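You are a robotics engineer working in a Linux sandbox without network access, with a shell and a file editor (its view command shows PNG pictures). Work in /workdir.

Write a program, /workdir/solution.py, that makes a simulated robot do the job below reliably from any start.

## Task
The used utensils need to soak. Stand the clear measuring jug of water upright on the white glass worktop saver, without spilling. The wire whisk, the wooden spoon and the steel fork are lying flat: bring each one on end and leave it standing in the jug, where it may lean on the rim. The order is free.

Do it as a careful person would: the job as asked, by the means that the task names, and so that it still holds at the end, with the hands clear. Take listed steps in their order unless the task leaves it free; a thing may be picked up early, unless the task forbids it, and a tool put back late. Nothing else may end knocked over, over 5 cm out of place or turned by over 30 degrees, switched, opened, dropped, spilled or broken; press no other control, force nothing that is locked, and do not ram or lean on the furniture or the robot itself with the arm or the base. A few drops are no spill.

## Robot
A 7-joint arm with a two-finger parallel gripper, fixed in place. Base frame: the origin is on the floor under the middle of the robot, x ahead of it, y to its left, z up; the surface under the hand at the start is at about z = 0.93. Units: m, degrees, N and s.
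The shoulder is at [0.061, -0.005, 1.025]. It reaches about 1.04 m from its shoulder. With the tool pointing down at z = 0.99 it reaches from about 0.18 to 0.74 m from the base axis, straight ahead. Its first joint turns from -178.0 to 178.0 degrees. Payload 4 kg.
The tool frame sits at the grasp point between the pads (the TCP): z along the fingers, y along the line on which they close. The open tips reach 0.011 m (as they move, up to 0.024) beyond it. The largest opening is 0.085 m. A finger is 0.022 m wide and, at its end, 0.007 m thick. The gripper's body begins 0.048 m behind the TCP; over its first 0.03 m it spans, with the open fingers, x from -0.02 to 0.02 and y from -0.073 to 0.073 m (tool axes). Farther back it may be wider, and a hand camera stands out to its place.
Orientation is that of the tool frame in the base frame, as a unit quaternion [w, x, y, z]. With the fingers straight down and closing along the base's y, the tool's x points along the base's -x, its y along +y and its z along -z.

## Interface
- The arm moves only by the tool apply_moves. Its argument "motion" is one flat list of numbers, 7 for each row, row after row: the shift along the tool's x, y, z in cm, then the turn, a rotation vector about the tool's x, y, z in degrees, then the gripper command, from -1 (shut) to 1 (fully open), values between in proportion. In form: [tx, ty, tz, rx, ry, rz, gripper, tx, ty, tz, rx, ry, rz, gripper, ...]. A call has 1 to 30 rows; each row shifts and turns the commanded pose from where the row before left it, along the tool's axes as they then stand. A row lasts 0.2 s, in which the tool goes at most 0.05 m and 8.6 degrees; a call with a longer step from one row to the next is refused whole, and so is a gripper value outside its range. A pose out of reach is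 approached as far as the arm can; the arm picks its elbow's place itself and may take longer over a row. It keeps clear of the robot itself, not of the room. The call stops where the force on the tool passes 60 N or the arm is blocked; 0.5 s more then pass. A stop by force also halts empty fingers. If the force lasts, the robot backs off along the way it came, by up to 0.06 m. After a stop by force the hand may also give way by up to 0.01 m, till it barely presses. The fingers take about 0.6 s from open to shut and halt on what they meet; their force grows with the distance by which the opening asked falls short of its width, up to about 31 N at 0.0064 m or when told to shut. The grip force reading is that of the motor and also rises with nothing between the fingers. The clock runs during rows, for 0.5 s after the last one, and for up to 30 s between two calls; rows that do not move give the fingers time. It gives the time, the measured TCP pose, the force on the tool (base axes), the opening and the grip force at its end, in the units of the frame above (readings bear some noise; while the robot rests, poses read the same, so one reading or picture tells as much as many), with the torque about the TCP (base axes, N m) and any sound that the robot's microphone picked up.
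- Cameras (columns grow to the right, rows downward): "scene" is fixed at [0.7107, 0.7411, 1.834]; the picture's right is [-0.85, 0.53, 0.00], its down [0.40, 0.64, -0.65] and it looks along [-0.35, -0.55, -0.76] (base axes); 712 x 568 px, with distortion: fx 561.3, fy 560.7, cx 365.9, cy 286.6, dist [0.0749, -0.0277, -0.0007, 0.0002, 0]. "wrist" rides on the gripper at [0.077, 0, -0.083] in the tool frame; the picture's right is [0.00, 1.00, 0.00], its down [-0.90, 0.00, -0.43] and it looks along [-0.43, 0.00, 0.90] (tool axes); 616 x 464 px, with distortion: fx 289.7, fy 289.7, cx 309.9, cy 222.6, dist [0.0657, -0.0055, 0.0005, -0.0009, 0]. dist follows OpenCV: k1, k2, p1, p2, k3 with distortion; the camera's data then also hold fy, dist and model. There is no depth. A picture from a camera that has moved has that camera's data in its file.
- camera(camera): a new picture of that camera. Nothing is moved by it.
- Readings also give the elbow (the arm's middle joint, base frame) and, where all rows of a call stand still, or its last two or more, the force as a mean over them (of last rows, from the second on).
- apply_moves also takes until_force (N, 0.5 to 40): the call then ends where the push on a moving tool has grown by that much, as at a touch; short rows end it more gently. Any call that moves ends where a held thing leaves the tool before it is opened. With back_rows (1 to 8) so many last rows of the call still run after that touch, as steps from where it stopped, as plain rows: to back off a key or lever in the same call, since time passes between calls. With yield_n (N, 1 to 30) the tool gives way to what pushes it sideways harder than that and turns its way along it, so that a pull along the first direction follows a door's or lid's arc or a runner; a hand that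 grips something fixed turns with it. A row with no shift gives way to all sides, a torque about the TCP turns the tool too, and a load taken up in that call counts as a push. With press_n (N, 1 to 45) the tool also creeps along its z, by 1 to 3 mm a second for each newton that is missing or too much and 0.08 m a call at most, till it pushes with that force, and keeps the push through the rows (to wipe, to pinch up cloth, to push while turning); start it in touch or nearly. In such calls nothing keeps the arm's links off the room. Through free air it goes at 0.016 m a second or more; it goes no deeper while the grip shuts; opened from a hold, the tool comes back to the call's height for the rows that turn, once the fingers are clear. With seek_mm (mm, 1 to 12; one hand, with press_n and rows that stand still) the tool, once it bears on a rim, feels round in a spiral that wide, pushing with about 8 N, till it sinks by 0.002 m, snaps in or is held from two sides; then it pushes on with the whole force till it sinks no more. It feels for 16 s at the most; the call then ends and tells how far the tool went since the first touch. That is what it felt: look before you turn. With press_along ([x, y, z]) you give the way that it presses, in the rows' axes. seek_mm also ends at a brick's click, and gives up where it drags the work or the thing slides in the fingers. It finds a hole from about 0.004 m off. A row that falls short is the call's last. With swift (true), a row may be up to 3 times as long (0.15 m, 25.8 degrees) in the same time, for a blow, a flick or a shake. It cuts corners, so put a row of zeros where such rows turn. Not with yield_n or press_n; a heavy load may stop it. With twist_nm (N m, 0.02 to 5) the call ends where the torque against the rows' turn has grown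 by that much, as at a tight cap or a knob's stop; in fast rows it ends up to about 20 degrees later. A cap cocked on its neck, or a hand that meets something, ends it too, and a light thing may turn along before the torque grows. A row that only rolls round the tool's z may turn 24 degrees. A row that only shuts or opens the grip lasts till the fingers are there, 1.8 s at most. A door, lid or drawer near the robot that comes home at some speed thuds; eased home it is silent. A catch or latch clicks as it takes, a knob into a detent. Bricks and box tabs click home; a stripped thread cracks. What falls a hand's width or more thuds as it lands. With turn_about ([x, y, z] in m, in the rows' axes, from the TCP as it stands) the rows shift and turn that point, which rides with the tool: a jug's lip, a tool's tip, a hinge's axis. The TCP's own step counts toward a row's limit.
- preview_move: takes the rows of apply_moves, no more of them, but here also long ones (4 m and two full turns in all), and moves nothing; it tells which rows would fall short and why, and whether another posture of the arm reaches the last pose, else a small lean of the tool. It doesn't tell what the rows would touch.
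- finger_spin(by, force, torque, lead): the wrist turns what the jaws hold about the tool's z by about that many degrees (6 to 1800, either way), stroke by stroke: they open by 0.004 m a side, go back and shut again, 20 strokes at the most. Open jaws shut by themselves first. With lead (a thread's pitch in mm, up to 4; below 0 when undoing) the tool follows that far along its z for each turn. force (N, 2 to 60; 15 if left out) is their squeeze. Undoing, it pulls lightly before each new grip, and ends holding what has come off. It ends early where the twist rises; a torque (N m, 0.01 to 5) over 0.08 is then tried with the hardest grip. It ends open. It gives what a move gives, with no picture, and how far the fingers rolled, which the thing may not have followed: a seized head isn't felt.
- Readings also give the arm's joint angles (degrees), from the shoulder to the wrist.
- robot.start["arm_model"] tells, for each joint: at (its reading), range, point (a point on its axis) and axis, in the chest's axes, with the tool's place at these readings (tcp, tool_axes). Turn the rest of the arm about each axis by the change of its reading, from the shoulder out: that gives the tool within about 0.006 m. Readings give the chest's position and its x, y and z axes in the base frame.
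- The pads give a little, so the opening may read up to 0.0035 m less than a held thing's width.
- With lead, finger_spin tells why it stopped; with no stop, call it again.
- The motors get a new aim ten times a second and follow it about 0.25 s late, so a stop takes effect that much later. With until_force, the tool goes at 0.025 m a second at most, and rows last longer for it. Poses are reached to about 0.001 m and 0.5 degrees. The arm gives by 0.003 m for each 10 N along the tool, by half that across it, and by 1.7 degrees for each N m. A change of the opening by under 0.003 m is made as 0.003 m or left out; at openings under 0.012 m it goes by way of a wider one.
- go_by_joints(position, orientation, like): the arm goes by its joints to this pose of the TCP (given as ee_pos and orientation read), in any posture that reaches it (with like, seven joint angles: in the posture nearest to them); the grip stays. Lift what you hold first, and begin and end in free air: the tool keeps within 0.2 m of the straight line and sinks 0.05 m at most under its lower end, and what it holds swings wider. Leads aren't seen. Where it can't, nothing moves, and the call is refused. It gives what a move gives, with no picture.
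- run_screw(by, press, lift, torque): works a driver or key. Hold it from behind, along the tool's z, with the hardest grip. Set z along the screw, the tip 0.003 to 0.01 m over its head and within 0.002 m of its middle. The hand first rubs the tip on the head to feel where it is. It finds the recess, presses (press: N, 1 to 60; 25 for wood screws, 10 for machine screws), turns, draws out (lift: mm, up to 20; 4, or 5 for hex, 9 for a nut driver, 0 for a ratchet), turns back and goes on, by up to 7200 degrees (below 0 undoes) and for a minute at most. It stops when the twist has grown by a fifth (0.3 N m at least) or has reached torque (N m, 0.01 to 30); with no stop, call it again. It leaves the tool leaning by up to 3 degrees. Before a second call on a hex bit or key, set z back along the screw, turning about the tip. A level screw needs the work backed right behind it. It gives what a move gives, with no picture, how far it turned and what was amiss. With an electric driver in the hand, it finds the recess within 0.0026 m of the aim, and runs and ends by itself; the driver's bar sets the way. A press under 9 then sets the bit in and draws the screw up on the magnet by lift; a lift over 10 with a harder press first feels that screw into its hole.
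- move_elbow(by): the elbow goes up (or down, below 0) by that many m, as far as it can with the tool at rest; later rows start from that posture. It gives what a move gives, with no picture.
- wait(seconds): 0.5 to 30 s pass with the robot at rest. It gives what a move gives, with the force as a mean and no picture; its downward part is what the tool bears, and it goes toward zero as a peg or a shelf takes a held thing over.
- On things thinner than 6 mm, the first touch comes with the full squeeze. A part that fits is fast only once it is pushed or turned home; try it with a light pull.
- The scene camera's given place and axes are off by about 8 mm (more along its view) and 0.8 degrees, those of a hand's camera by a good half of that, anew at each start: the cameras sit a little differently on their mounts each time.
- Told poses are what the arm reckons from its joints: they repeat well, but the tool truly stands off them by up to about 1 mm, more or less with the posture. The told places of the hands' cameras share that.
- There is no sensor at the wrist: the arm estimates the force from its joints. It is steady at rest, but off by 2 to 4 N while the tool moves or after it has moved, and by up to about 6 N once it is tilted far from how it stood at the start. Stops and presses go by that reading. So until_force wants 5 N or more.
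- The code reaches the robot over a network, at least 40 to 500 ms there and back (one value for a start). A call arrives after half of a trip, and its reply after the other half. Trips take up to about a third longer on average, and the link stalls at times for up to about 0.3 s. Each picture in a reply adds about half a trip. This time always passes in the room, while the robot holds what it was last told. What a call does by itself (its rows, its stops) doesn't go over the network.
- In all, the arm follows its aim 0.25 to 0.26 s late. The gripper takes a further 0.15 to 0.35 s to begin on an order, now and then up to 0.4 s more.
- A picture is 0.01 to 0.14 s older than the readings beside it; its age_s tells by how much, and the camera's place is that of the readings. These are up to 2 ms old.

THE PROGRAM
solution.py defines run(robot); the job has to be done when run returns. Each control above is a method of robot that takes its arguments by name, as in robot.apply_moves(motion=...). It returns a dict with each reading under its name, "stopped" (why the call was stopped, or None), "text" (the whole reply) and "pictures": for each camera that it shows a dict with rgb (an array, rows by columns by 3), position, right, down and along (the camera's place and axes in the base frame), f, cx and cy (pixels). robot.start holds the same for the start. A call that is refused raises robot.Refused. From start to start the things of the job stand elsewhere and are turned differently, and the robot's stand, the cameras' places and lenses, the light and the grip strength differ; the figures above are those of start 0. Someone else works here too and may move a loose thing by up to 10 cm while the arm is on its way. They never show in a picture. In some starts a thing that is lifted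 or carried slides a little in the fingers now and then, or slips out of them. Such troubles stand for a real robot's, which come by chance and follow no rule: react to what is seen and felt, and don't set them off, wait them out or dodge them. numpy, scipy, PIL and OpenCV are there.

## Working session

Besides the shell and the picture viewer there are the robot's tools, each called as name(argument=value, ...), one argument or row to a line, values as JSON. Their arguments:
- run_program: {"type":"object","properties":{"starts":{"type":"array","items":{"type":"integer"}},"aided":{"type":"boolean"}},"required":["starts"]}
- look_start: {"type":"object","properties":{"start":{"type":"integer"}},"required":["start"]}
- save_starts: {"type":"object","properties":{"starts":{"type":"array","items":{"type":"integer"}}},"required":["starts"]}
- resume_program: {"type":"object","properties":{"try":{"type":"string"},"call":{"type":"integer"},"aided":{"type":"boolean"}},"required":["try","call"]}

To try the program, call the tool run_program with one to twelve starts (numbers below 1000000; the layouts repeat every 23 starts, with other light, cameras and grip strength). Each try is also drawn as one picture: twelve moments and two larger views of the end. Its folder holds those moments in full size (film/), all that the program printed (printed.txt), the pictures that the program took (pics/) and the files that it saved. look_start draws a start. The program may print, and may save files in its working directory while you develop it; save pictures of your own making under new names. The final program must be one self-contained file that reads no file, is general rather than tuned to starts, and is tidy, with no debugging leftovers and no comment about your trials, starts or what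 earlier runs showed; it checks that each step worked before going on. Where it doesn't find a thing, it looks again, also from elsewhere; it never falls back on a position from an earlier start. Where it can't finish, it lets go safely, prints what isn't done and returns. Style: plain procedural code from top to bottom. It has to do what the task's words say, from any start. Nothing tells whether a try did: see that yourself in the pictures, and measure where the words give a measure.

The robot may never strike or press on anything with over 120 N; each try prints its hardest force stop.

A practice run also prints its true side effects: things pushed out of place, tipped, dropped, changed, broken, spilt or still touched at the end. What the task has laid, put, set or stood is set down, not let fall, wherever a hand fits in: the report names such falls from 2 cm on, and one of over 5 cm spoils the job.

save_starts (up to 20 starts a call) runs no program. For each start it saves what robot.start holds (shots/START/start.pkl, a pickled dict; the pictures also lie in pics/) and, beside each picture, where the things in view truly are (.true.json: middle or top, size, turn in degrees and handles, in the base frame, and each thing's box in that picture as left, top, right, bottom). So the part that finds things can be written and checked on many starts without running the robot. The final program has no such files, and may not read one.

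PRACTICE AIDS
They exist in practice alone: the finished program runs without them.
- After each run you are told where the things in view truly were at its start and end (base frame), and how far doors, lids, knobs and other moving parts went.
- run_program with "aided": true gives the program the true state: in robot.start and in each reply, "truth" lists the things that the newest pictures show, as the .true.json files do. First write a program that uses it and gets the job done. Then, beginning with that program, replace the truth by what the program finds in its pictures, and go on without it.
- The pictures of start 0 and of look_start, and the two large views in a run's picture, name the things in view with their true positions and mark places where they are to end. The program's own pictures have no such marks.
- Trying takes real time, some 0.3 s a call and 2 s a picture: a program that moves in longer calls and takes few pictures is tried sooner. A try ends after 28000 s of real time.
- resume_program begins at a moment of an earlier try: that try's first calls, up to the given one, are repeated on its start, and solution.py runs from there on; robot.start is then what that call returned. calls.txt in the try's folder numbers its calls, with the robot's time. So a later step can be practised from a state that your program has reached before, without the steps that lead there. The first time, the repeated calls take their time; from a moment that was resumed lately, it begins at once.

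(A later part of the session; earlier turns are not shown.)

run_program(
  starts=[1,2,6,7,8,11],
  aided=true,
)

```text
start 1: the program ran to its end; ended at 421 s after 194 calls; force stops 0; side effects: none; picture: runs/019_start1/film.png
truly, at the start (base frame, m): measuring jug middle [0.295, -0.063, 1.002], turned 49.0 degrees; glass worktop saver middle [0.668, -0.225, 0.933], turned -179.0 degrees; whisk middle [0.495, 0.117, 0.957], turned 10.0 degrees; wooden spoon middle [0.448, 0.354, 0.938], turned 180.0 degrees; fork middle [0.323, 0.595, 0.935], turned -155.0 degrees
truly, at the end (base frame, m): measuring jug middle [0.681, -0.217, 1.009], turned 34.0 degrees; glass worktop saver middle [0.668, -0.225, 0.933], turned -179.0 degrees; whisk middle [0.701, -0.192, 1.087], turned -137.0 degrees; wooden spoon middle [0.712, -0.253, 1.087], turned 139.0 degrees; fork middle [0.662, -0.177, 1.035], turned -80.0 degrees
truly, parts that move: upper microwave door turns from 0 (shut) to 100 (open) degrees: 0 at the start, 0 to 0 on the way, 0 at the end; lower microwave door turns from 0 (shut) to 100 (open) degrees: 0 at the start, 0 to 0 on the way, 0 at the end; lower microwave power dial turns from 0 (shut) to 180 (open) degrees: 180 at the start, 180 to 180 on the way, 180 at the end; blind slat turns from -2 (shut) to 62 (open) degrees: 0 at the start, 0 to 0 on the way, 0 at the end; blind slat turns from -2 (shut) to 62 (open) degrees: 0 at the start, 0 to 0 on the way, 0 at the end; blind slat turns from -2 (shut) to 62 (open) degrees: 0 at the start, 0 to 0 on the way, 0 at the end; blind slat turns from -2 (shut) to 62 (open) degrees: 0 at the start, 0 to 0 on the way, 0 at the end; blind slat turns from -2 (shut) to 62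 (open) degrees: 0 at the start, 0 to 0 on the way, 0 at the end
233.3 < move_aside fork False [0.464 0.367 0.956] open 0.0315
Done: the jug is on the saver with all three utensils in it.
414.8 END  | sp r49 a-13 z1..299 L12 | fo r50 a120 z3..193 | wh r45 a69 z20..280 L42

start 2: the program ran to its end; ended at 362 s after 170 calls; force stops 0; side effects: none; picture: runs/019_start2/film.png
truly, at the start (base frame, m): measuring jug middle [0.506, -0.137, 1.002], turned 173.0 degrees; glass worktop saver middle [0.768, -0.175, 0.933], turned -179.0 degrees; whisk middle [0.374, 0.118, 0.957], turned 89.0 degrees; wooden spoon middle [0.374, 0.467, 0.938], turned 77.0 degrees; fork middle [0.493, 0.303, 0.935], turned -82.0 degrees
truly, at the end (base frame, m): measuring jug middle [0.748, -0.157, 1.009], turned 41.0 degrees; glass worktop saver middle [0.768, -0.175, 0.933], turned -179.0 degrees; whisk middle [0.759, -0.143, 1.065], turned -133.0 degrees; wooden spoon middle [0.783, -0.188, 1.088], turned 156.0 degrees; fork middle [0.724, -0.12, 1.035], turned -74.0 degrees
truly, parts that move: upper microwave door turns from 0 (shut) to 100 (open) degrees: 0 at the start, 0 to 0 on the way, 0 at the end; lower microwave door turns from 0 (shut) to 100 (open) degrees: 0 at the start, 0 to 0 on the way, 0 at the end; lower microwave power dial turns from 0 (shut) to 180 (open) degrees: 180 at the start, 180 to 180 on the way, 180 at the end; lower microwave timer dial turns from 0 (shut) to 300 (open) degrees: 0 at the start, 0 to 0 on the way, 0 at the end; blind slat turns from -2 (shut) to 62 (open) degrees: 0 at the start, 0 to 0 on the way, 0 at the end; blind slat turns from -2 (shut) to 62 (open) degrees: 0 at the start, 0 to 0 on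 the way, 0 at the end; blind slat turns from -2 (shut) to 62 (open) degrees: 0 at the start, 0 to 0 on the way, 0 at the end
Done: the jug is on the saver with all three utensils in it.
355.9 END  | sp r50 a-9 z2..299 L12 | fo r50 a119 z3..193 | wh r34 a63 z-12..268 L32

start 6: the program ran to its end; ended at 457 s after 211 calls; force stops 0; side effects: none; picture: runs/019_start6/film.png
truly, at the start (base frame, m): measuring jug middle [0.431, -0.111, 1.002], turned -131.0 degrees; glass worktop saver middle [0.751, -0.198, 0.933], turned 0.0 degrees; whisk middle [0.431, 0.14, 0.957], turned -164.0 degrees; wooden spoon middle [0.604, 0.286, 0.938], turned 178.0 degrees; fork middle [0.577, 0.415, 0.935], turned -136.0 degrees
truly, at the end (base frame, m): measuring jug middle [0.725, -0.179, 1.009], turned 38.0 degrees; glass worktop saver middle [0.751, -0.198, 0.933], turned 0.0 degrees; whisk middle [0.737, -0.165, 1.065], turned -136.0 degrees; wooden spoon middle [0.758, -0.213, 1.088], turned 142.0 degrees; fork middle [0.703, -0.14, 1.035], turned -76.0 degrees
truly, parts that move: upper microwave door turns from 0 (shut) to 100 (open) degrees: 0 at the start, 0 to 0 on the way, 0 at the end; lower microwave door turns from 0 (shut) to 100 (open) degrees: 0 at the start, 0 to 0 on the way, 0 at the end; lower microwave power dial turns from 0 (shut) to 180 (open) degrees: 180 at the start, 180 to 180 on the way, 180 at the end; blind slat turns from -2 (shut) to 62 (open) degrees: 0 at the start, 0 to 0 on the way, 0 at the end; blind slat turns from -2 (shut) to 62 (open) degrees: 0 at the start, 0 to 0 on the way, 0 at the end; blind slat turns from -2 (shut) to 62 (open) degrees: 0 at the start, 0 to 0 on the way, 0 at the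 end; blind slat turns from -2 (shut) to 62 (open) degrees: 0 at the start, 0 to 0 on the way, 0 at the end; blind slat turns from -2 (shut) to 62 (open) degrees: 0 at the start, 0 to 0 on the way, 0 at the end
225.4 locate fork pick #21 0.17 next 0.12 err 53.3 -6.0 179.4 NONE
225.4 < pick fork False [0.564 0.4   0.989] open 0.0852
225.4 < move_aside fork False [0.564 0.4   0.989] open 0.0852
273.0 < move_aside fork False [0.537 0.329 0.955] open 0.0321
Done: the jug is on the saver with all three utensils in it.
450.5 END  | sp r48 a-11 z2..300 L12 | fo r52 a119 z3..193 | wh r34 a66 z-12..268 L32

start 7: the program ran to its end; ended at 596 s after 274 calls; force stops 0; side effects: jug tipped; spilled 497 ml or g; something was spilt; picture: runs/019_start7/film.png
truly, at the start (base frame, m): measuring jug middle [0.31, -0.082, 1.002], turned 172.0 degrees; glass worktop saver middle [0.65, -0.158, 0.933], turned -7.0 degrees; whisk middle [0.45, 0.15, 0.957], turned 180.0 degrees; wooden spoon middle [0.349, 0.297, 0.938], turned -162.0 degrees; fork middle [0.26, 0.491, 0.935], turned -74.0 degrees
truly, at the end (base frame, m): measuring jug middle [0.694, -0.134, 0.988], turned -96.0 degrees; glass worktop saver middle [0.651, -0.158, 0.933], turned -7.0 degrees; whisk middle [0.45, 0.15, 0.957], turned 180.0 degrees; wooden spoon middle [0.349, 0.297, 0.938], turned -162.0 degrees; fork middle [0.26, 0.491, 0.935], turned -74.0 degrees; blind slat middle [0.945, -0.14, 1.2], turned to 0.0 degrees (shut -2.0, open 62.0); blind slat middle [0.945, -0.14, 1.244], turned to 0.0 degrees (shut -2.0, open 62.0); blind slat middle [0.945, -0.14, 1.288], turned to 0.0 degrees (shut -2.0, open 62.0); blind slat middle [0.945, -0.14, 1.332], turned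 to 0.0 degrees (shut -2.0, open 62.0); blind slat middle [0.945, -0.14, 1.376], turned to 0.0 degrees (shut -2.0, open 62.0)
truly, parts that move: lower microwave door turns from 0 (shut) to 100 (open) degrees: 0 at the start, 0 to 0 on the way, 0 at the end; lower microwave power dial turns from 0 (shut) to 180 (open) degrees: 180 at the start, 180 to 180 on the way, 180 at the end; blind slat turns from -2 (shut) to 62 (open) degrees: 0 at the start, 0 to 0 on the way, 0 at the end; blind slat turns from -2 (shut) to 62 (open) degrees: 0 at the start, 0 to 0 on the way, 0 at the end; blind slat turns from -2 (shut) to 62 (open) degrees: 0 at the start, 0 to 0 on the way, 0 at the end; blind slat turns from -2 (shut) to 62 (open) degrees: 0 at the start, 0 to 0 on the way, 0 at the end; blind slat turns from -2 (shut) to 62 (open) degrees: 0 at the start, 0 to 0 on the way, 0 at the end; upper microwave door turns from 0 (shut) to 100 (open) degrees: 0 at the start, 0 to 0 on the way, 0 at the end
100.9 locate jug check_jug #10 0.18 next 0.17 err -18.6 -80.3 139.9 NONE
116.3 locate jug survey #12 0.20 next 0.19 err -177.3 -53.3 -137.8 NONE
146.8 locate jug survey #17 0.24 next 0.24 err -421.0 -687.5 66.3 NONE
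177.8 locate jug survey #23 0.28 next 0.23 err -11.1 -66.6 -42.8 
194.7 locate jug move_jug #24 0.24 next 0.00 err -1.3 -12.6 146.7 NONE
194.7 < move_jug  False [ 0.576 -0.09   1.189] open 0.0848
210.8 locate jug survey #26 0.19 next 0.17 err -176.8 -50.3 132.7 NONE
240.8 locate jug survey #31 0.24 next 0.23 err -420.6 -687.3 63.3 NONE
271.8 locate jug survey #37 0.28 next 0.24 err -11.1 -66.3 -42.6 
289.1 locate jug move_jug #38 0.26 next 0.00 err -1.4 -12.9 148.6 
295.3 locate jug move_jug #39 0.15 next 0.06 err 6.1 -22.3 70.8 NONE
295.3 < move_jug  False [ 0.622 -0.115  1.115] open 0.0848
315.1 locate jug survey #41 0.20 next 0.19 err -177.6 -53.1 -137.8 NONE
345.8 locate jug survey #46 0.24 next 0.23 err -420.8 -684.5 66.4 NONE
377.1 locate jug survey #52 0.27 next 0.23 err -10.9 -66.1 -42.9 
395.0 locate jug move_jug #53 0.24 next 0.00 err -0.7 -11.9 145.4 NONE
395.0 < move_jug  False [ 0.579 -0.091  1.189] open 0.0848
410.1 locate jug survey #55 0.20 next 0.17 err -178.1 -52.3 137.8 NONE
440.0 locate jug survey #60 0.23 next 0.23 err 194.1 -479.7 -125.5 NONE
470.7 locate jug survey #66 0.28 next 0.24 err -11.3 -66.2 -43.3 
488.4 locate jug move_jug #67 0.25 next 0.00 err -1.0 -12.9 146.3 NONE
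488.4 < move_jug  False [ 0.578 -0.09   1.188] open 0.0848
505.2 locate jug survey #69 0.20 next 0.19 err -177.7 -53.0 -139.4 NONE
535.3 locate jug survey #74 0.25 next 0.23 err 194.2 -477.7 -124.1 NONE
565.9 locate jug survey #80 0.27 next 0.24 err -11.8 -64.9 142.8 
584.7 locate jug move_jug #81 0.26 next 0.00 err -1.5 -12.2 145.6 
590.5 locate jug move_jug #82 0.08 next 0.00 err -1.8 9.9 -90.4 NONE
590.5 < move_jug  False [ 0.622 -0.112  1.114] open 0.0848
Stopped: the jug could not be stood on the saver
Not done: jug, spoon, fork, whisk

start 8: the program ran to its end; ended at 494 s after 238 calls; force stops 0; side effects: none; picture: runs/019_start8/film.png
truly, at the start (base frame, m): measuring jug middle [0.434, -0.092, 1.002], turned -45.0 degrees; glass worktop saver middle [0.718, -0.125, 0.933], turned -179.0 degrees; whisk middle [0.482, 0.236, 0.957], turned -48.0 degrees; wooden spoon middle [0.499, 0.413, 0.938], turned -175.0 degrees; fork middle [0.387, 0.551, 0.935], turned -153.0 degrees
truly, at the end (base frame, m): measuring jug middle [0.731, -0.115, 1.009], turned 43.0 degrees; glass worktop saver middle [0.718, -0.125, 0.933], turned -179.0 degrees; whisk middle [0.745, -0.099, 1.063], turned -133.0 degrees; wooden spoon middle [0.768, -0.144, 1.089], turned 161.0 degrees; fork middle [0.705, -0.079, 1.035], turned -71.0 degrees
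truly, parts that move: upper microwave door turns from 0 (shut) to 100 (open) degrees: 0 at the start, 0 to 0 on the way, 0 at the end; lower microwave door turns from 0 (shut) to 100 (open) degrees: 0 at the start, 0 to 0 on the way, 0 at the end; lower microwave power dial turns from 0 (shut) to 180 (open) degrees: 180 at the start, 180 to 180 on the way, 180 at the end; lower microwave timer dial turns from 0 (shut) to 300 (open) degrees: 0 at the start, 0 to 0 on the way, 0 at the end; blind slat turns from -2 (shut) to 62 (open) degrees: 0 at the start, 0 to 0 on the way, 0 at the end; blind slat turns from -2 (shut) to 62 (open) degrees: 0 at the start, 0 to 0 on the way, 0 at the end; blind slat turns from -2 (shut) to 62 (open) degrees: 0 at the start, 0 to 0 on the way, 0 at the end; blind slat turns from -2 (shut) to 62 (open) degrees: 0 at the start, 0 to 0 on the way, 0 at the end
147.2 in hand spoon [-6.  -0.2  1.8] call 68
229.5 < move_aside fork False [0.408 0.442 0.955] open 0.0316
354.1 STOP : the held thing left the tool; th [0.463 0.243 1.049]
354.6 < stand_in_jug whisk False [0.463 0.243 1.049] open 0.0
388.7 STOP : the held thing left the tool; th [0.453 0.252 0.979]
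390.6 < stand_in_jug whisk False [0.453 0.252 0.979] open 0.0
Done: the jug is on the saver with all three utensils in it.
488.4 END  | sp r49 a-11 z3..301 L8 | fo r50 a121 z3..193 | wh r35 a61 z-16..268 L30

start 11: the program ran to its end; ended at 484 s after 240 calls; force stops 0; side effects: none; picture: runs/019_start11/film.png
truly, at the start (base frame, m): measuring jug middle [0.416, -0.139, 1.002], turned -71.0 degrees; glass worktop saver middle [0.718, -0.225, 0.933], turned -179.0 degrees; whisk middle [0.449, 0.079, 0.957], turned -178.0 degrees; wooden spoon middle [0.508, 0.265, 0.938], turned -14.0 degrees; fork middle [0.384, 0.575, 0.935], turned 2.0 degrees
truly, at the end (base frame, m): measuring jug middle [0.717, -0.213, 1.009], turned 35.0 degrees; glass worktop saver middle [0.718, -0.225, 0.933], turned -179.0 degrees; whisk middle [0.727, -0.196, 1.064], turned -135.0 degrees; wooden spoon middle [0.749, -0.246, 1.089], turned 153.0 degrees; fork middle [0.696, -0.178, 1.034], turned -79.0 degrees
truly, parts that move: upper microwave door turns from 0 (shut) to 100 (open) degrees: 0 at the start, 0 to 0 on the way, 0 at the end; upper microwave timer dial turns from 0 (shut) to 300 (open) degrees: 0 at the start, 0 to 0 on the way, 0 at the end; upper microwave power dial turns from 0 (shut) to 180 (open) degrees: 180 at the start, 180 to 180 on the way, 180 at the end; lower microwave door turns from 0 (shut) to 100 (open) degrees: 0 at the start, 0 to 0 on the way, 0 at the end; lower microwave power dial turns from 0 (shut) to 180 (open) degrees: 180 at the start, 180 to 180 on the way, 180 at the end; blind slat turns from -2 (shut) to 62 (open) degrees: 0 at the start, 0 to 0 on the way, 0 at the end; blind slat turns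 from -2 (shut) to 62 (open) degrees: 0 at the start, 0 to 0 on the way, 0 at the end; blind slat turns from -2 (shut) to 62 (open) degrees: 0 at the start, 0 to 0 on the way, 0 at the end
147.2 in hand spoon [-5.7  0.3  4.9] call 68
218.1 STOP : the held thing left the tool; th [0.308 0.565 0.974]
219.3 < stand_in_jug fork False [0.308 0.565 0.974] open 0.0
257.0 STOP : the held thing left the tool; th [0.34  0.537 1.013]
258.1 < stand_in_jug fork False [0.34  0.537 1.013] open 0.0
314.7 in hand fork [-0.6 -0.5  6.1] call 152
386.2 STOP : the held thing left the tool; th [0.526 0.116 1.313]
393.0 < stand_in_jug whisk False [0.525 0.116 1.221] open 0.0
Done: the jug is on the saver with all three utensils in it.
478.4 END  | sp r52 a-10 z3..302 L7 | fo r44 a119 z3..191 | wh r34 a65 z-13..267 L32
```

```bash
cd /workdir; cat dev/build.sh; wc -l dev/*.py
```

```text
#!/bin/bash
cd /workdir
cat dev/core2.py dev/shapes.py dev/see.py dev/job.py > dev/final.py
if [ "$1" = final ]; then cp dev/final.py solution.py; else cat dev/final.py dev/wrap.py > solution.py; fi
python3 -c "import ast;ast.parse(open('/workdir/solution.py').read())" && wc -l solution.py
    84 dev/base.py
   174 dev/core.py
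   202 dev/core2.py
    10 dev/crop.py
     8 dev/data.py
     8 dev/dump.py
    32 dev/e1.py
   247 dev/e2.py
   216 dev/e3.py
    17 dev/e4.py
    19 dev/e4b.py
    21 dev/e4c.py
    15 dev/e4d.py
    21 dev/env.py
   847 dev/final.py
   356 dev/job.py
    18 dev/lay.py
    19 dev/mont.py
    11 dev/ov.py
   232 dev/see.py
    82 dev/see1.py
    98 dev/see2.py
    57 dev/shapes.py
     7 dev/short.py
     9 dev/showlog.py
    20 dev/stand.py
    13 dev/t1.py
    21 dev/t10.py
    18 dev/t11.py
    14 dev/t12.py
    10 dev/t13.py
    21 dev/t2.py
    21 dev/t3.py
    15 dev/t4.py
    17 dev/t5.py
    57 dev/t6.py
    17 dev/t7.py
    22 dev/t8.py
    21 dev/t9.py
    14 dev/top.py
    23 dev/vis.py
    91 dev/wrap.py
  3225 total
```

```bash
cd /workdir; cat dev/core2.py dev/job.py
```

```text
import numpy as np
import cv2
from scipy.optimize import least_squares
from scipy.spatial.transform import Rotation as Rot

UP = np.array([0.0, 0.0, 1.0])
SHOULDER = np.array([0.06, 0.0, 1.025])
ARM = 0.722                 # shoulder to wrist, with the elbow still a little bent
HAND = 0.312                # wrist to TCP
CAMERA = np.array([0.077, 0.0, -0.083])
CAMERA_PITCH = 25.5
WORKTOP = 0.93
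SAVER_TOP = WORKTOP + 0.007
SAVER_HALF = np.array([0.15, 0.215, 0.0])
JUG_HEIGHT = 0.145
JUG_FLOOR = 0.004
PINCH_AT = 125              # degrees round the rim from the jug's handle
STAGE = 33                  # degrees of azimuth from the jug to where a utensil is brought on end
LIKE_ENOUGH = {"jug": 0.25, "spoon": 0.68, "fork": 0.52, "whisk": 0.52}

# In the order in which they go in. Along a lying utensil, from its middle towards its head:
#   grasp, spare  where it is held for standing it up, and where else for moving it aside
#   foot          the end that will stand (along, above the worktop); for the whisk, the middle of its ball
#   slope, sag    how far its axis rises towards the head, and how far the head droops once lifted
# At the jug, with directions counted from the arm's line of reach:
#   come, side    the heading of the level hand, and the side that the utensil leans to
#   enter, rest   the foot's distance from the jug's axis towards that side, at the rim and on the floor
UTENSILS = {
    "spoon": dict(length=0.30, width=0.013, grasp=-0.065, spare=(-0.11, -0.065, -0.02, 0.03),
                  foot=(0.150, 0.008), ball=0.0, slope=0.0, sag=1.0,
                  come=-12, side=-10, enter=0.018, rest=0.033, lean=7.0),
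    "fork": dict(length=0.19, width=0.010, grasp=-0.073, spare=(-0.07, -0.025, 0.02),
                 foot=(0.095, 0.0005), ball=0.0, slope=0.0, sag=1.0,
                 come=-60, side=120, enter=0.018, rest=0.031, lean=6.0),
    "whisk": dict(length=0.29, width=0.020, grasp=-0.085, spare=(-0.11, -0.075, -0.04),
                  foot=(0.100, 0.027), ball=0.0445, slope=4.0, sag=0.5,
                  come=-36, side=54, enter=-0.008, rest=-0.010, lean=26.0)}

state = {}


class Trouble(Exception):
    """The job cannot go on."""


# ---------------------------------------------------------------- geometry

def unit(v):
    return np.asarray(v, float) / np.linalg.norm(v)


def wrap(degrees):
    return (degrees + 180.0) % 360.0 - 180.0


def heading(degrees):
    return np.array([np.cos(np.radians(degrees)), np.sin(np.radians(degrees)), 0.0])


def bearing(v):
    return np.degrees(np.arctan2(v[1], v[0]))


def azimuth(p):
    return bearing(p[:3] - SHOULDER)


def radius(p):
    return np.hypot(*(p[:2] - SHOULDER[:2]))


def polar(a, r, z):
    return level(SHOULDER + heading(a) * r, z)


def level(p, z):
    return np.array([p[0], p[1], z])


def turn(axis, degrees):
    return Rot.from_rotvec(unit(axis) * np.radians(degrees)).as_matrix()


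def axes(x, z):
    """The frame with exactly this x axis whose z axis comes nearest to z."""
    y = unit(np.cross(z, x))
    return np.column_stack([unit(x), y, np.cross(unit(x), y)])


def tip_over(direction, degrees):
    """The turn that leans UP towards a level direction."""
    return turn(np.cross(UP, direction), degrees)


def downward(p, yaw):
    """Fingers down at p, slanted away from the shoulder as far as the reach demands."""
    for slant in range(0, 45):
        R = tip_over(-heading(azimuth(p)), slant) @ axes(heading(yaw), -UP)
        if np.linalg.norm(p - HAND * R[:, 2] - SHOULDER) <= ARM:
            break
    return R


def slant_of(R):
    return np.degrees(np.arccos(np.clip(-R[2, 2], -1, 1)))


# ---------------------------------------------------------------- motion

def pose():
    w, x, y, z = state["reading"]["orientation"]
    return np.array(state["reading"]["ee_pos"], float), Rot.from_quat([x, y, z, w]).as_matrix()


def follow(way, **how):
    """Go through a list of tool poses; tell whether the last one was reached."""
    p0, R0 = pose()
    rows = []
    for p, R in way:
        spin = np.degrees(Rot.from_matrix(R0.T @ R).as_rotvec())
        rows.append([*(R0.T @ (p - p0) * 100), *spin, state["grip"]])
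        p0, R0 = p, R
    for first in range(0, len(rows), 30):
        motion = [float(v) for row in rows[first:first + 30] for v in row]
        state["reading"] = state["robot"].apply_moves(motion=motion, **how)
        if state["reading"]["stopped"] or not arrived(*way[min(first + 29, len(way) - 1)]):
            return False
    return True


def arrived(p, R):
    p0, R0 = pose()
    return np.linalg.norm(p - p0) < 0.008 and Rot.from_matrix(R0.T @ R).magnitude() < 0.06


def travel(path, step=0.04, turn_step=8.0, **how):
    """Follow path(s) for s from 0 to 1 in rows no longer than the given steps."""
    fine = [path(s) for s in np.linspace(0, 1, 21)]
    rows = max(max(np.linalg.norm(p1 - p0) / step,
                   np.degrees(Rot.from_matrix(R0.T @ R1).magnitude()) / turn_step)
               for (p0, R0), (p1, R1) in zip(fine, fine[1:]))
    count = max(1, int(np.ceil(rows * 20)))
    return follow([path((k + 1) / count) for k in range(count)], **how)


def move(p1, R1=None, **how):
    """Go in a straight line."""
    p0, R0 = pose()
    spin = Rot.from_matrix(R0.T @ (R0 if R1 is None else R1)).as_rotvec()
    return travel(lambda s: (p0 + (p1 - p0) * s, R0 @ Rot.from_rotvec(spin * s).as_matrix()), **how)


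def polar_terms(p, R):
    """A pose as azimuth, radius, height, and the tool's yaw and slant relative to that azimuth."""
    R = turn(UP, -azimuth(p)) @ R
    hinge = np.cross(-UP, R[:, 2])
    slant = hinge / max(np.linalg.norm(hinge), 1e-9) * np.radians(slant_of(R))
    yaw = bearing(Rot.from_rotvec(-slant).apply(R[:, 0]))
    return np.array([azimuth(p), radius(p), p[2], yaw, *slant])


def swing(p1, R1, **how):
    """Go round the shoulder, never winding the last joint past its stop."""
    a, b = polar_terms(*pose()), polar_terms(p1, R1)
    if abs(a[3]) > 140 and a[3] * state["reading"]["joint angles"][6] < 0:
        a[3] -= 360 * np.sign(a[3])
    if abs(a[3]) > 140 and abs(wrap(b[3] - a[3])) < 30:
        b[3] = a[3] + wrap(b[3] - a[3])

    def path(s):
        t = a + (b - a) * s
        R = turn(UP, t[0]) @ Rot.from_rotvec(t[4:]).as_matrix() @ axes(heading(t[3]), -UP)
        return polar(*t[:3]), R
    return travel(path, **how)


def fingers(width):
    state["grip"] = float(np.clip(width / 0.085 * 2 - 1, -1, 1))
    follow([pose()] * 2)


def holding():
    return state["reading"]["opening"] > 0.002


def view_pose(eye, target, top):
    """The tool pose that puts the wrist camera at eye, looking at target, picture's top towards top."""
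    along = unit(target - eye)
    R = axes(top - along * (top @ along), along) @ turn([0, 1, 0], CAMERA_PITCH)
    return eye - R @ CAMERA, R


def survey_pose(a):
    return view_pose(polar(a, 0.40, 1.39), polar(a, 0.455, WORKTOP), heading(a))


def go_home(a):
    """Take up the survey pose at this azimuth, with the elbow upright."""
    p, R = survey_pose(a)
    x, y, z, w = (float(v) for v in Rot.from_matrix(R).as_quat())
    state["reading"] = state["robot"].go_by_joints(
        position=[float(v) for v in p], orientation=[w, x, y, z], like=[float(a), -11, 0, 82, 0, 77, 0])


# ---------------------------------------------------------------- looking round

def get_bearings():
    """Find the saver and calibrate the wrist camera on it; give the pictures taken."""
    go_home(60)
    for azimuths in ((60, 25, -10, -45), (-80, -55, -25, 5, 35, 65, 95)):
        pictures = look_from(survey_pose(a) for a in azimuths)
        saver = find_saver(pictures)
        if saver is not None:
            break
    else:
        raise Trouble("the worktop saver is not found")
    a = azimuth(saver)
    target = polar(a, radius(saver) - 0.12, WORKTOP)
    pictures += look_from(view_pose(polar(a, 0.42, 1.33), target, heading(a + top)) for top in (80, -80))
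    go_home(a)
    pictures.append(look())
    state["mount"], state["saver"] = calibrate(pictures, saver)
    return pictures


def survey(wanted, others):
    """Look over the worktop, more widely each time, till a thing is seen: its place and those of others."""
    a = azimuth(state["saver"])
    near = [survey_pose(a + d) for d in ((0, -25) if wanted == "jug" else (35, 70))]
    wide = [survey_pose(a + d) for d in (100, 65, 30, 0, -30)]
    askew = [view_pose(polar(a + d, 0.36, 1.37), polar(a + d, 0.52, WORKTOP), heading(a + d + 60))
             for d in (-30, -5, 20, 45, 70, 95)]
    go_home(a + 35)
    for poses in (near, wide, askew):
        pictures = look_from(poses)
        place = locate(wanted, pictures)
        if place is not None:
            return place, seen_in(pictures, others)
    return None, {}


def seen_in(pictures, names):
    places = {name: locate(name, pictures) for name in names}
    return {name: place for name, place in places.items() if place is not None}


def check_jug(goal):
    """Look at the saver from two sides: the pictures, and the jug's place if it stands well on the saver."""
    ways = [heading(azimuth(goal) + d) for d in (0, -42)]
    pictures = look_from(view_pose(goal - way * 0.28 + UP * 0.41, goal + UP * 0.07, way) for way in ways)
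    jug = locate("jug", pictures, goal, 0.13)
    return pictures, jug if jug is not None and saver_margin(jug) > 0.055 else None


def spine(name, place):
    """Points along a lying utensil."""
    half = UTENSILS[name]["length"] / 2
    return place[:3] + np.outer(np.linspace(-half, half, 31), heading(place[3]))


def clearance(points, things):
    """The least level distance from some points to the spines of some lying utensils."""
    gaps = [np.linalg.norm((points[:, None] - spine(name, place))[..., :2], axis=2).min()
            for name, place in things.items()]
    return min(gaps, default=1.0)


# ---------------------------------------------------------------- the jug

def rim_grasp(jug):
    """The pinch on the plain stretch of rim between handle and spout, slanted like the wall."""
    out = heading(jug[3] + PINCH_AT)
    x = np.cross(UP, out)
    R = axes(x if x @ heading(azimuth(jug)) > 0 else -x, -UP - out * 0.1)
    return jug[:3] + out * 0.0575 + UP * JUG_HEIGHT + R[:, 2] * 0.012, R


def move_jug(jug, goal, things):
    """Carry the jug by its rim and set it down at the goal; False where that has to be tried anew."""
    out = heading(azimuth(jug))
    top = look_from([view_pose(jug[:3] + UP * 0.36 - out * 0.03, jug[:3], out)])
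    jug = locate("jug", top, jug, 0.13)
    if jug is None:
        return False
    p, R = rim_grasp(jug)
    if not swing(p - R[:, 2] * 0.045, R):
        return False
    close = [look()]
    again = locate("jug", close, jug, 0.04)
    if again is None or np.hypot(*(again - jug)[:2]) > 0.006:
        return False
    jug = refine("jug", top + close, jug)
    p, R = rim_grasp(jug)
    fingers(0.04)
    if not move(p, R, step=0.005, until_force=8):
        return False
    fingers(0)
    if not holding():
        return False

    # The pinched side ends towards the robot. The jug goes low, unless the whisk lies in its way.
    Q = turn(UP, azimuth(goal) + 178 - jug[3] - PINCH_AT)
    p1, R1 = goal + Q @ (p - jug[:3]), Q @ R
    tall = {name: place for name, place in things.items() if name == "whisk"}
    lift = UP * (0.065 if clearance(np.linspace(jug[:3], goal, 20), tall) < 0.085 else 0.022)
    carried = move(p + lift, R, step=0.005) and swing(p1 + lift - UP * 0.007, R1, step=0.015, turn_step=4)
    if not holding():
        return False
    p1, R1 = pose()
    move(level(p1, p[2] - jug[2] + WORKTOP - 0.004), step=0.002, until_force=7)
    fingers(0.04)
    p1, R1 = pose()
    move(p1 - R1[:, 2] * 0.06, step=0.015)
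    return carried and move(p1 - R1[:, 2] * 0.06 + UP * 0.04 - heading(azimuth(goal)) * 0.15)


def jug_to_saver(goal, pictures):
    """Stand the jug on the saver; give its place there."""
    jug, things = locate("jug", pictures), seen_in(pictures, ["whisk"])
    for attempt in range(6):
        if jug is None:
            jug, things = survey("jug", ["whisk"])
        if jug is None:
            raise Trouble("the jug is not found")
        if move_jug(jug, goal, things):
            jug = check_jug(goal)[1]
            if jug is not None:
                return jug
        else:
            withdraw(WORKTOP + JUG_HEIGHT + 0.07)
        jug = None
    raise Trouble("the jug could not be stood on the saver")


# ---------------------------------------------------------------- picking up a utensil

def handle_grasp(name, place, at):
    """The grasp from above at a point of a utensil, camera on the handle's side, shut tips just off the support."""
    p = place[:3] + heading(place[3]) * at
    p[2] = support(p)
    R = downward(p + UP * 0.024, place[3] + 180)
    open_tip = UTENSILS[name]["width"] / 2 + 0.016, 0.023
    corners = np.array([[x, y * side, z] for x in (-0.011, 0.011) for side in (1, -1)
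                        for y, z in (open_tip, (0.01, 0.024))])
    return p + UP * (corners @ -R[2]).max() - level(R[:, 2], 0) * 0.02, R


def grasp_room(name, place, at, things, jug):
    """The least room that a grasp has to spare: from other utensils, from the jug and in the arm's reach."""
    p, R = handle_grasp(name, place, at)
    tips = np.array([p + R[:, 1] * side * (UTENSILS[name]["width"] / 2 + 0.015) for side in (1, -1)])
    return min(clearance(tips, things) - 0.022, np.hypot(*(p - jug[:3])[:2]) - 0.16, 0.695 - radius(p))


def pick(name, place, at):
    """Shut the fingers on a utensil after two closer looks; its place then, or None."""
    high = level(handle_grasp(name, place, at)[0], WORKTOP + 0.16)
    if not swing(high, downward(high, place[3] + 180)):
        return None
    pictures = [look()]
    seen = locate(name, pictures, place, 0.05)
    if seen is None or apart(seen, place) > 0.03:
        return None
    low = handle_grasp(name, seen, at)[0] + UP * 0.035
    if not move(low, downward(low, seen[3] + 180), step=0.025):
        return None
    pictures.append(look())
    again = locate(name, pictures[1:], seen, 0.04, leniency=0.25)
    if again is None or apart(again, seen) > 0.014:
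        return None
    place = refine(name, pictures, seen)
    p, R = handle_grasp(name, place, at)
    fingers(UTENSILS[name]["width"] + 0.022)
    move(p, R, step=0.004, until_force=9)
    if pose()[0][2] > p[2] + 0.003:
        return None
    fingers(0)
    return place if holding() else None


def lift(towards):
    """Raise what is held clear of the other utensils, already heading for the middle of the worktop."""
    p, R = pose()
    up = polar(azimuth(p) + np.clip(towards - azimuth(p), -8, 8), np.clip(radius(p), 0.30, 0.60), WORKTOP + 0.12)
    return (move(p + UP * 0.02 - heading(azimuth(p)) * 0.008, step=0.008)
            and swing(up, R, step=0.02) and holding())


def lay_down(name, p, R):
    """Set the held utensil down flat, the tool ending at about this pose, and let go."""
    if holding():
        swing(polar(azimuth(p), min(radius(p), 0.60), WORKTOP + 0.12), R, step=0.03)
        move(p + UP * 0.02, R, step=0.02, until_force=12)
        move(p, R, step=0.003, until_force=9)
    fingers(UTENSILS[name]["width"] + 0.022)


def free_shift(name, place, things, jug):
    """The shortest shift that brings a utensil to open worktop within easy reach, or None."""
    span = np.arange(-0.4, 0.41, 0.02)
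    for shift in sorted(floor_plan(span, span, 0).reshape(-1, 3), key=np.linalg.norm):
        there = place + [*shift, 0]
        points = spine(name, there)
        if (15 < azimuth(there) - azimuth(jug) < 62 and 0.42 < radius(there) < 0.63
                and max(saver_margin(point) for point in points) < -0.01 and clearance(points, things) > 0.045
                and grasp_room(name, there, UTENSILS[name]["grasp"], things, jug) > 0.025):
            return shift
    return None


def move_aside(name, place, things, jug):
    """Take an awkwardly lying utensil where it is best reached and lay it on open worktop."""
    at = max(UTENSILS[name]["spare"], key=lambda at: grasp_room(name, place, at, things, jug))
    shift = free_shift(name, place, things, jug)
    if shift is None or np.hypot(*(place[:3] + heading(place[3]) * at - jug[:3])[:2]) < 0.125:
        raise Trouble(f"the {name} lies where the hand cannot take it safely")
    if pick(name, place, at) is not None:
        p, R = pose()
        there = p + shift + UP * (WORKTOP - support(p))
        lift(azimuth(there))
        lay_down(name, there, R)


# ---------------------------------------------------------------- standing a utensil in the jug

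def standing_pose(name, held, jug, off, height, lean):
    """The tool pose with the utensil's foot so far off the jug's axis and above its floor, leaning so much."""
    u, a = UTENSILS[name], azimuth(jug)
    foot, axis = held
    side = heading(a + u["side"])
    R = axes(tip_over(side, lean) @ UP, heading(a + u["come"])) @ axes(axis, [0, 0, 1]).T
    return jug[:3] + side * off + UP * (JUG_FLOOR + u["ball"] + height) - R @ foot, R


def in_hand(name, place):
    """The foot of the utensil just grasped and the direction up its handle, in the tool's frame."""
    u = UTENSILS[name]
    p, R = pose()
    ahead = heading(place[3])
    sag = turn([0, 1, 0], u["sag"])
    foot = place[:3] + ahead * u["foot"][0] + UP * u["foot"][1]
    axis = -ahead * np.cos(np.radians(u["slope"])) - UP * np.sin(np.radians(u["slope"]))
    return sag @ R.T @ (foot - p), sag @ R.T @ axis


def stage_pose(jug, pitch, z):
    """Beside the saver, where a held utensil is brought from flat (pitch 0) on end (pitch 90)."""
    a = azimuth(jug)
    return polar(a + STAGE, 0.48, z), tip_over(-heading(a - 12), pitch) @ axes(heading(a - 12), -UP)


def lower_into_jug(name, held, jug):
    """Feel the way down to the jug's floor nearly upright, then lean to the rim; back up if stopped short."""
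    u = UTENSILS[name]

    def descent(s):
        return standing_pose(name, held, jug, u["enter"], 0.21 * (1 - s), 0.3 * u["lean"] * s)

    if travel(lambda s: descent(0.94 * s), step=0.007, until_force=8):
        move(pose()[0] - UP * 0.024, step=0.0015, until_force=7)
    height = pose()[0][2] - descent(1)[0][2]
    if height > 0.02 or not holding():
        travel(lambda s: descent((1 - height / 0.21) * (1 - s)), step=0.01)
        return False
    move(pose()[0] + UP * 0.003, step=0.002)
    travel(lambda s: standing_pose(name, held, jug, u["enter"] + (u["rest"] - u["enter"]) * s, height + 0.0015,
                                   u["lean"] * (0.3 + 0.7 * s)), step=0.005, until_force=8)
    return True


def stand_in_jug(name, place, jug):
    """Bring the grasped utensil on end, stand it in the jug and let go; False where it never got there."""
    u, a = UTENSILS[name], azimuth(jug)
    held = in_hand(name, place)
    flat = WORKTOP + 0.14
    upright = jug[2] + 0.2 - held[0][0] + u["ball"]
    if not (lift(a + STAGE) and swing(*stage_pose(jug, 0, flat), step=0.03) and holding()):
        return False
    for attempt in range(3):
        if not (swing(*stage_pose(jug, 55, flat + 0.6 * (upright - flat)), step=0.03) and holding()):
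            break
        seen = locate("jug", [look()], jug, 0.12)
        if seen is None:
            break
        if np.hypot(*(seen - jug)[:2]) > 0.008:
            jug = seen
        p, R = standing_pose(name, held, jug, u["enter"], 0.21, 0)
        short = p - heading(a + u["come"]) * 0.08
        released = (swing(*stage_pose(jug, 90, upright), step=0.03) and swing(short, R, step=0.03)
                    and move(p, R, step=0.02) and holding() and lower_into_jug(name, held, jug))
        if released:
            fingers(0.085 if u["ball"] else 0.04)
            p, R = pose()
            move(p - R[:, 2] * 0.05 + UP * 0.005, step=0.006, until_force=8)
            move(p - R[:, 2] * 0.05 + UP * 0.08 - heading(a + u["come"]) * 0.10, step=0.03)
            swing(*stage_pose(jug, 0, WORKTOP + 0.29))
            return True
        swing(*stage_pose(jug, 90, upright), step=0.03)
    swing(*stage_pose(jug, 0, flat if holding() else WORKTOP + 0.29), step=0.03)
    return False


def utensil_to_jug(name, lying, goal, jug):
    """Stand one utensil in the jug: whether that worked, and the jug's place."""
    others = [other for other in lying if other != name]
    at = UTENSILS[name]["grasp"]
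    for attempt in range(12):
        place, things = survey(name, others)
        if place is None:
            break
        stood = False
        if grasp_room(name, place, at, things, jug) < 0 or clearance(spine(name, place), things) < 0.012:
            move_aside(name, place, things, jug)
        elif (place := pick(name, place, at)) is not None:
            p, R = pose()
            stood = stand_in_jug(name, place, jug)
            if not stood:
                lay_down(name, p, R)
        withdraw(WORKTOP + 0.14)
        if stood:
            go_home(azimuth(goal) + 20)
            pictures, jug = check_jug(goal)
            if jug is None:
                raise Trouble("the jug is no longer seen standing on the saver")
            if locate(name, pictures, goal, 0.4) is None:
                return True, jug
    return False, jug


# ---------------------------------------------------------------- the job

def withdraw(z):
    """Let go and rise to at least this height."""
    fingers(max(state["reading"]["opening"], 0.035))
    p, R = pose()
    if p[2] < z:
        move(p + UP * 0.03, step=0.015)
        up = polar(azimuth(p), min(radius(p), 0.62), z + 0.02)
        move(up, downward(up, bearing(R[:, 0])), step=0.03)


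def run(robot):
    state.update(robot=robot, reading=robot.start, grip=1.0, mount=np.zeros(6))
    todo = ["jug", *UTENSILS]
    try:
        pictures = get_bearings()
        goal = level(state["saver"], SAVER_TOP)
        goal -= heading(azimuth(goal)) * np.clip(radius(goal) - 0.68, 0, 0.08)
        jug = jug_to_saver(goal, pictures)
        todo.remove("jug")
        for name in UTENSILS:
            done, jug = utensil_to_jug(name, todo, goal, jug)
            if done:
                todo.remove(name)
        swing(*survey_pose(azimuth(goal) + 20))
    except (Trouble, robot.Refused) as trouble:
        print("Stopped:", trouble)
    print("Not done: " + ", ".join(todo) if todo else "Done: the jug is on the saver with all three utensils in it.")
```

```bash
cd /workdir; cat runs/019_start7/trace.txt | head -80; cat runs/019_start7/calls.txt | head -60
```

```text
 45.9 locate jug get_bearings #6 0.65 next 0.00 err 1.1 1.0 3.5 
 45.9 locate whisk get_bearings #6 0.70 next 0.50 err -2.9 -3.3 -0.6 
 45.9 > move_jug  call 22
 62.1 locate jug move_jug #7 0.86 next 0.00 err -0.3 -0.5 0.0 
 67.2 locate jug move_jug #8 0.55 next 0.00 err 2.0 -1.4 -6.1 
 91.9 < move_jug  True [ 0.445 -0.098  1.181] open 0.04
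 91.9     q [ 20   8  42  75  -6  93 -86]
100.9 locate jug check_jug #10 0.18 next 0.17 err -18.6 -80.3 139.9 NONE
116.3 locate jug survey #12 0.20 next 0.19 err -177.3 -53.3 -137.8 NONE
146.8 locate jug survey #17 0.24 next 0.24 err -421.0 -687.5 66.3 NONE
177.8 locate jug survey #23 0.28 next 0.23 err -11.1 -66.6 -42.8 
177.8 locate whisk survey #23 0.69 next 0.53 err -1.9 -1.0 0.4 
177.8 > move_jug  call 84
194.7 locate jug move_jug #24 0.24 next 0.00 err -1.3 -12.6 146.7 NONE
194.7 < move_jug  False [ 0.576 -0.09   1.189] open 0.0848
194.7     q [115 -13 112  81  18  64 -12]
210.8 locate jug survey #26 0.19 next 0.17 err -176.8 -50.3 132.7 NONE
240.8 locate jug survey #31 0.24 next 0.23 err -420.6 -687.3 63.3 NONE
271.8 locate jug survey #37 0.28 next 0.24 err -11.1 -66.3 -42.6 
271.8 locate whisk survey #37 0.68 next 0.53 err -2.1 -1.2 0.5 
271.8 > move_jug  call 128
289.1 locate jug move_jug #38 0.26 next 0.00 err -1.4 -12.9 148.6 
295.3 locate jug move_jug #39 0.15 next 0.06 err 6.1 -22.3 70.8 NONE
295.3 < move_jug  False [ 0.622 -0.115  1.115] open 0.0848
295.3     q [149 -37 140  49  23  94 -91]
315.1 locate jug survey #41 0.20 next 0.19 err -177.6 -53.1 -137.8 NONE
345.8 locate jug survey #46 0.24 next 0.23 err -420.8 -684.5 66.4 NONE
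377.1 locate jug survey #52 0.27 next 0.23 err -10.9 -66.1 -42.9 
377.1 locate whisk survey #52 0.72 next 0.53 err 0.7 -0.7 0.9 
377.1 > move_jug  call 177
395.0 locate jug move_jug #53 0.24 next 0.00 err -0.7 -11.9 145.4 NONE
395.0 < move_jug  False [ 0.579 -0.091  1.189] open 0.0848
395.0     q [116 -13 114  81  18  64 -12]
410.1 locate jug survey #55 0.20 next 0.17 err -178.1 -52.3 137.8 NONE
440.0 locate jug survey #60 0.23 next 0.23 err 194.1 -479.7 -125.5 NONE
470.7 locate jug survey #66 0.28 next 0.24 err -11.3 -66.2 -43.3 
470.7 locate whisk survey #66 0.71 next 0.53 err -2.5 0.5 1.7 
470.7 > move_jug  call 221
488.4 locate jug move_jug #67 0.25 next 0.00 err -1.0 -12.9 146.3 NONE
488.4 < move_jug  False [ 0.578 -0.09   1.188] open 0.0848
488.4     q [115 -13 113  82  18  64 -12]
505.2 locate jug survey #69 0.20 next 0.19 err -177.7 -53.0 -139.4 NONE
535.3 locate jug survey #74 0.25 next 0.23 err 194.2 -477.7 -124.1 NONE
565.9 locate jug survey #80 0.27 next 0.24 err -11.8 -64.9 142.8 
565.9 locate whisk survey #80 0.73 next 0.53 err 0.1 -0.8 0.8 
565.9 > move_jug  call 265
584.7 locate jug move_jug #81 0.26 next 0.00 err -1.5 -12.2 145.6 
590.5 locate jug move_jug #82 0.08 next 0.00 err -1.8 9.9 -90.4 NONE
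590.5 < move_jug  False [ 0.622 -0.112  1.114] open 0.0848
590.5     q [151 -36 142  49  22  94 -94]1 8.0 s go_by_joints
2 9.0 s apply_moves
3 10.3 s wait
4 10.6 s camera
5 12.9 s apply_moves
6 14.2 s wait
7 14.5 s camera
8 17.4 s apply_moves
9 18.7 s wait
10 18.9 s camera
11 21.1 s apply_moves
12 22.4 s wait
13 22.7 s camera
14 26.7 s apply_moves
15 28.0 s wait
16 28.4 s camera
17 34.4 s apply_moves
18 35.7 s wait
19 36.0 s camera
20 44.6 s go_by_joints
21 45.9 s wait
22 46.2 s camera
23 60.8 s apply_moves
24 62.1 s wait
25 62.4 s camera
26 65.9 s apply_moves
27 67.2 s wait
28 67.5 s camera
29 70.2 s apply_moves
30 72.9 s apply_moves
31 74.7 s apply_moves
32 76.4 s apply_moves
33 83.2 s apply_moves
34 84.8 s apply_moves
35 86.6 s apply_moves
36 88.5 s apply_moves
37 90.3 s apply_moves
38 91.9 s apply_moves
39 95.5 s apply_moves
40 96.8 s wait
41 97.1 s camera
42 99.6 s apply_moves
43 100.9 s wait
44 101.2 s camera
45 108.7 s go_by_joints
46 111.5 s apply_moves
47 112.8 s wait
48 113.0 s camera
49 115.0 s apply_moves
50 116.3 s wait
51 116.6 s camera
52 129.5 s apply_moves
53 130.8 s wait
54 131.1 s camera
55 133.3 s apply_moves
56 134.6 s wait
57 134.9 s camera
58 137.3 s apply_moves
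59 138.8 s wait
60 139.1 s camera
```

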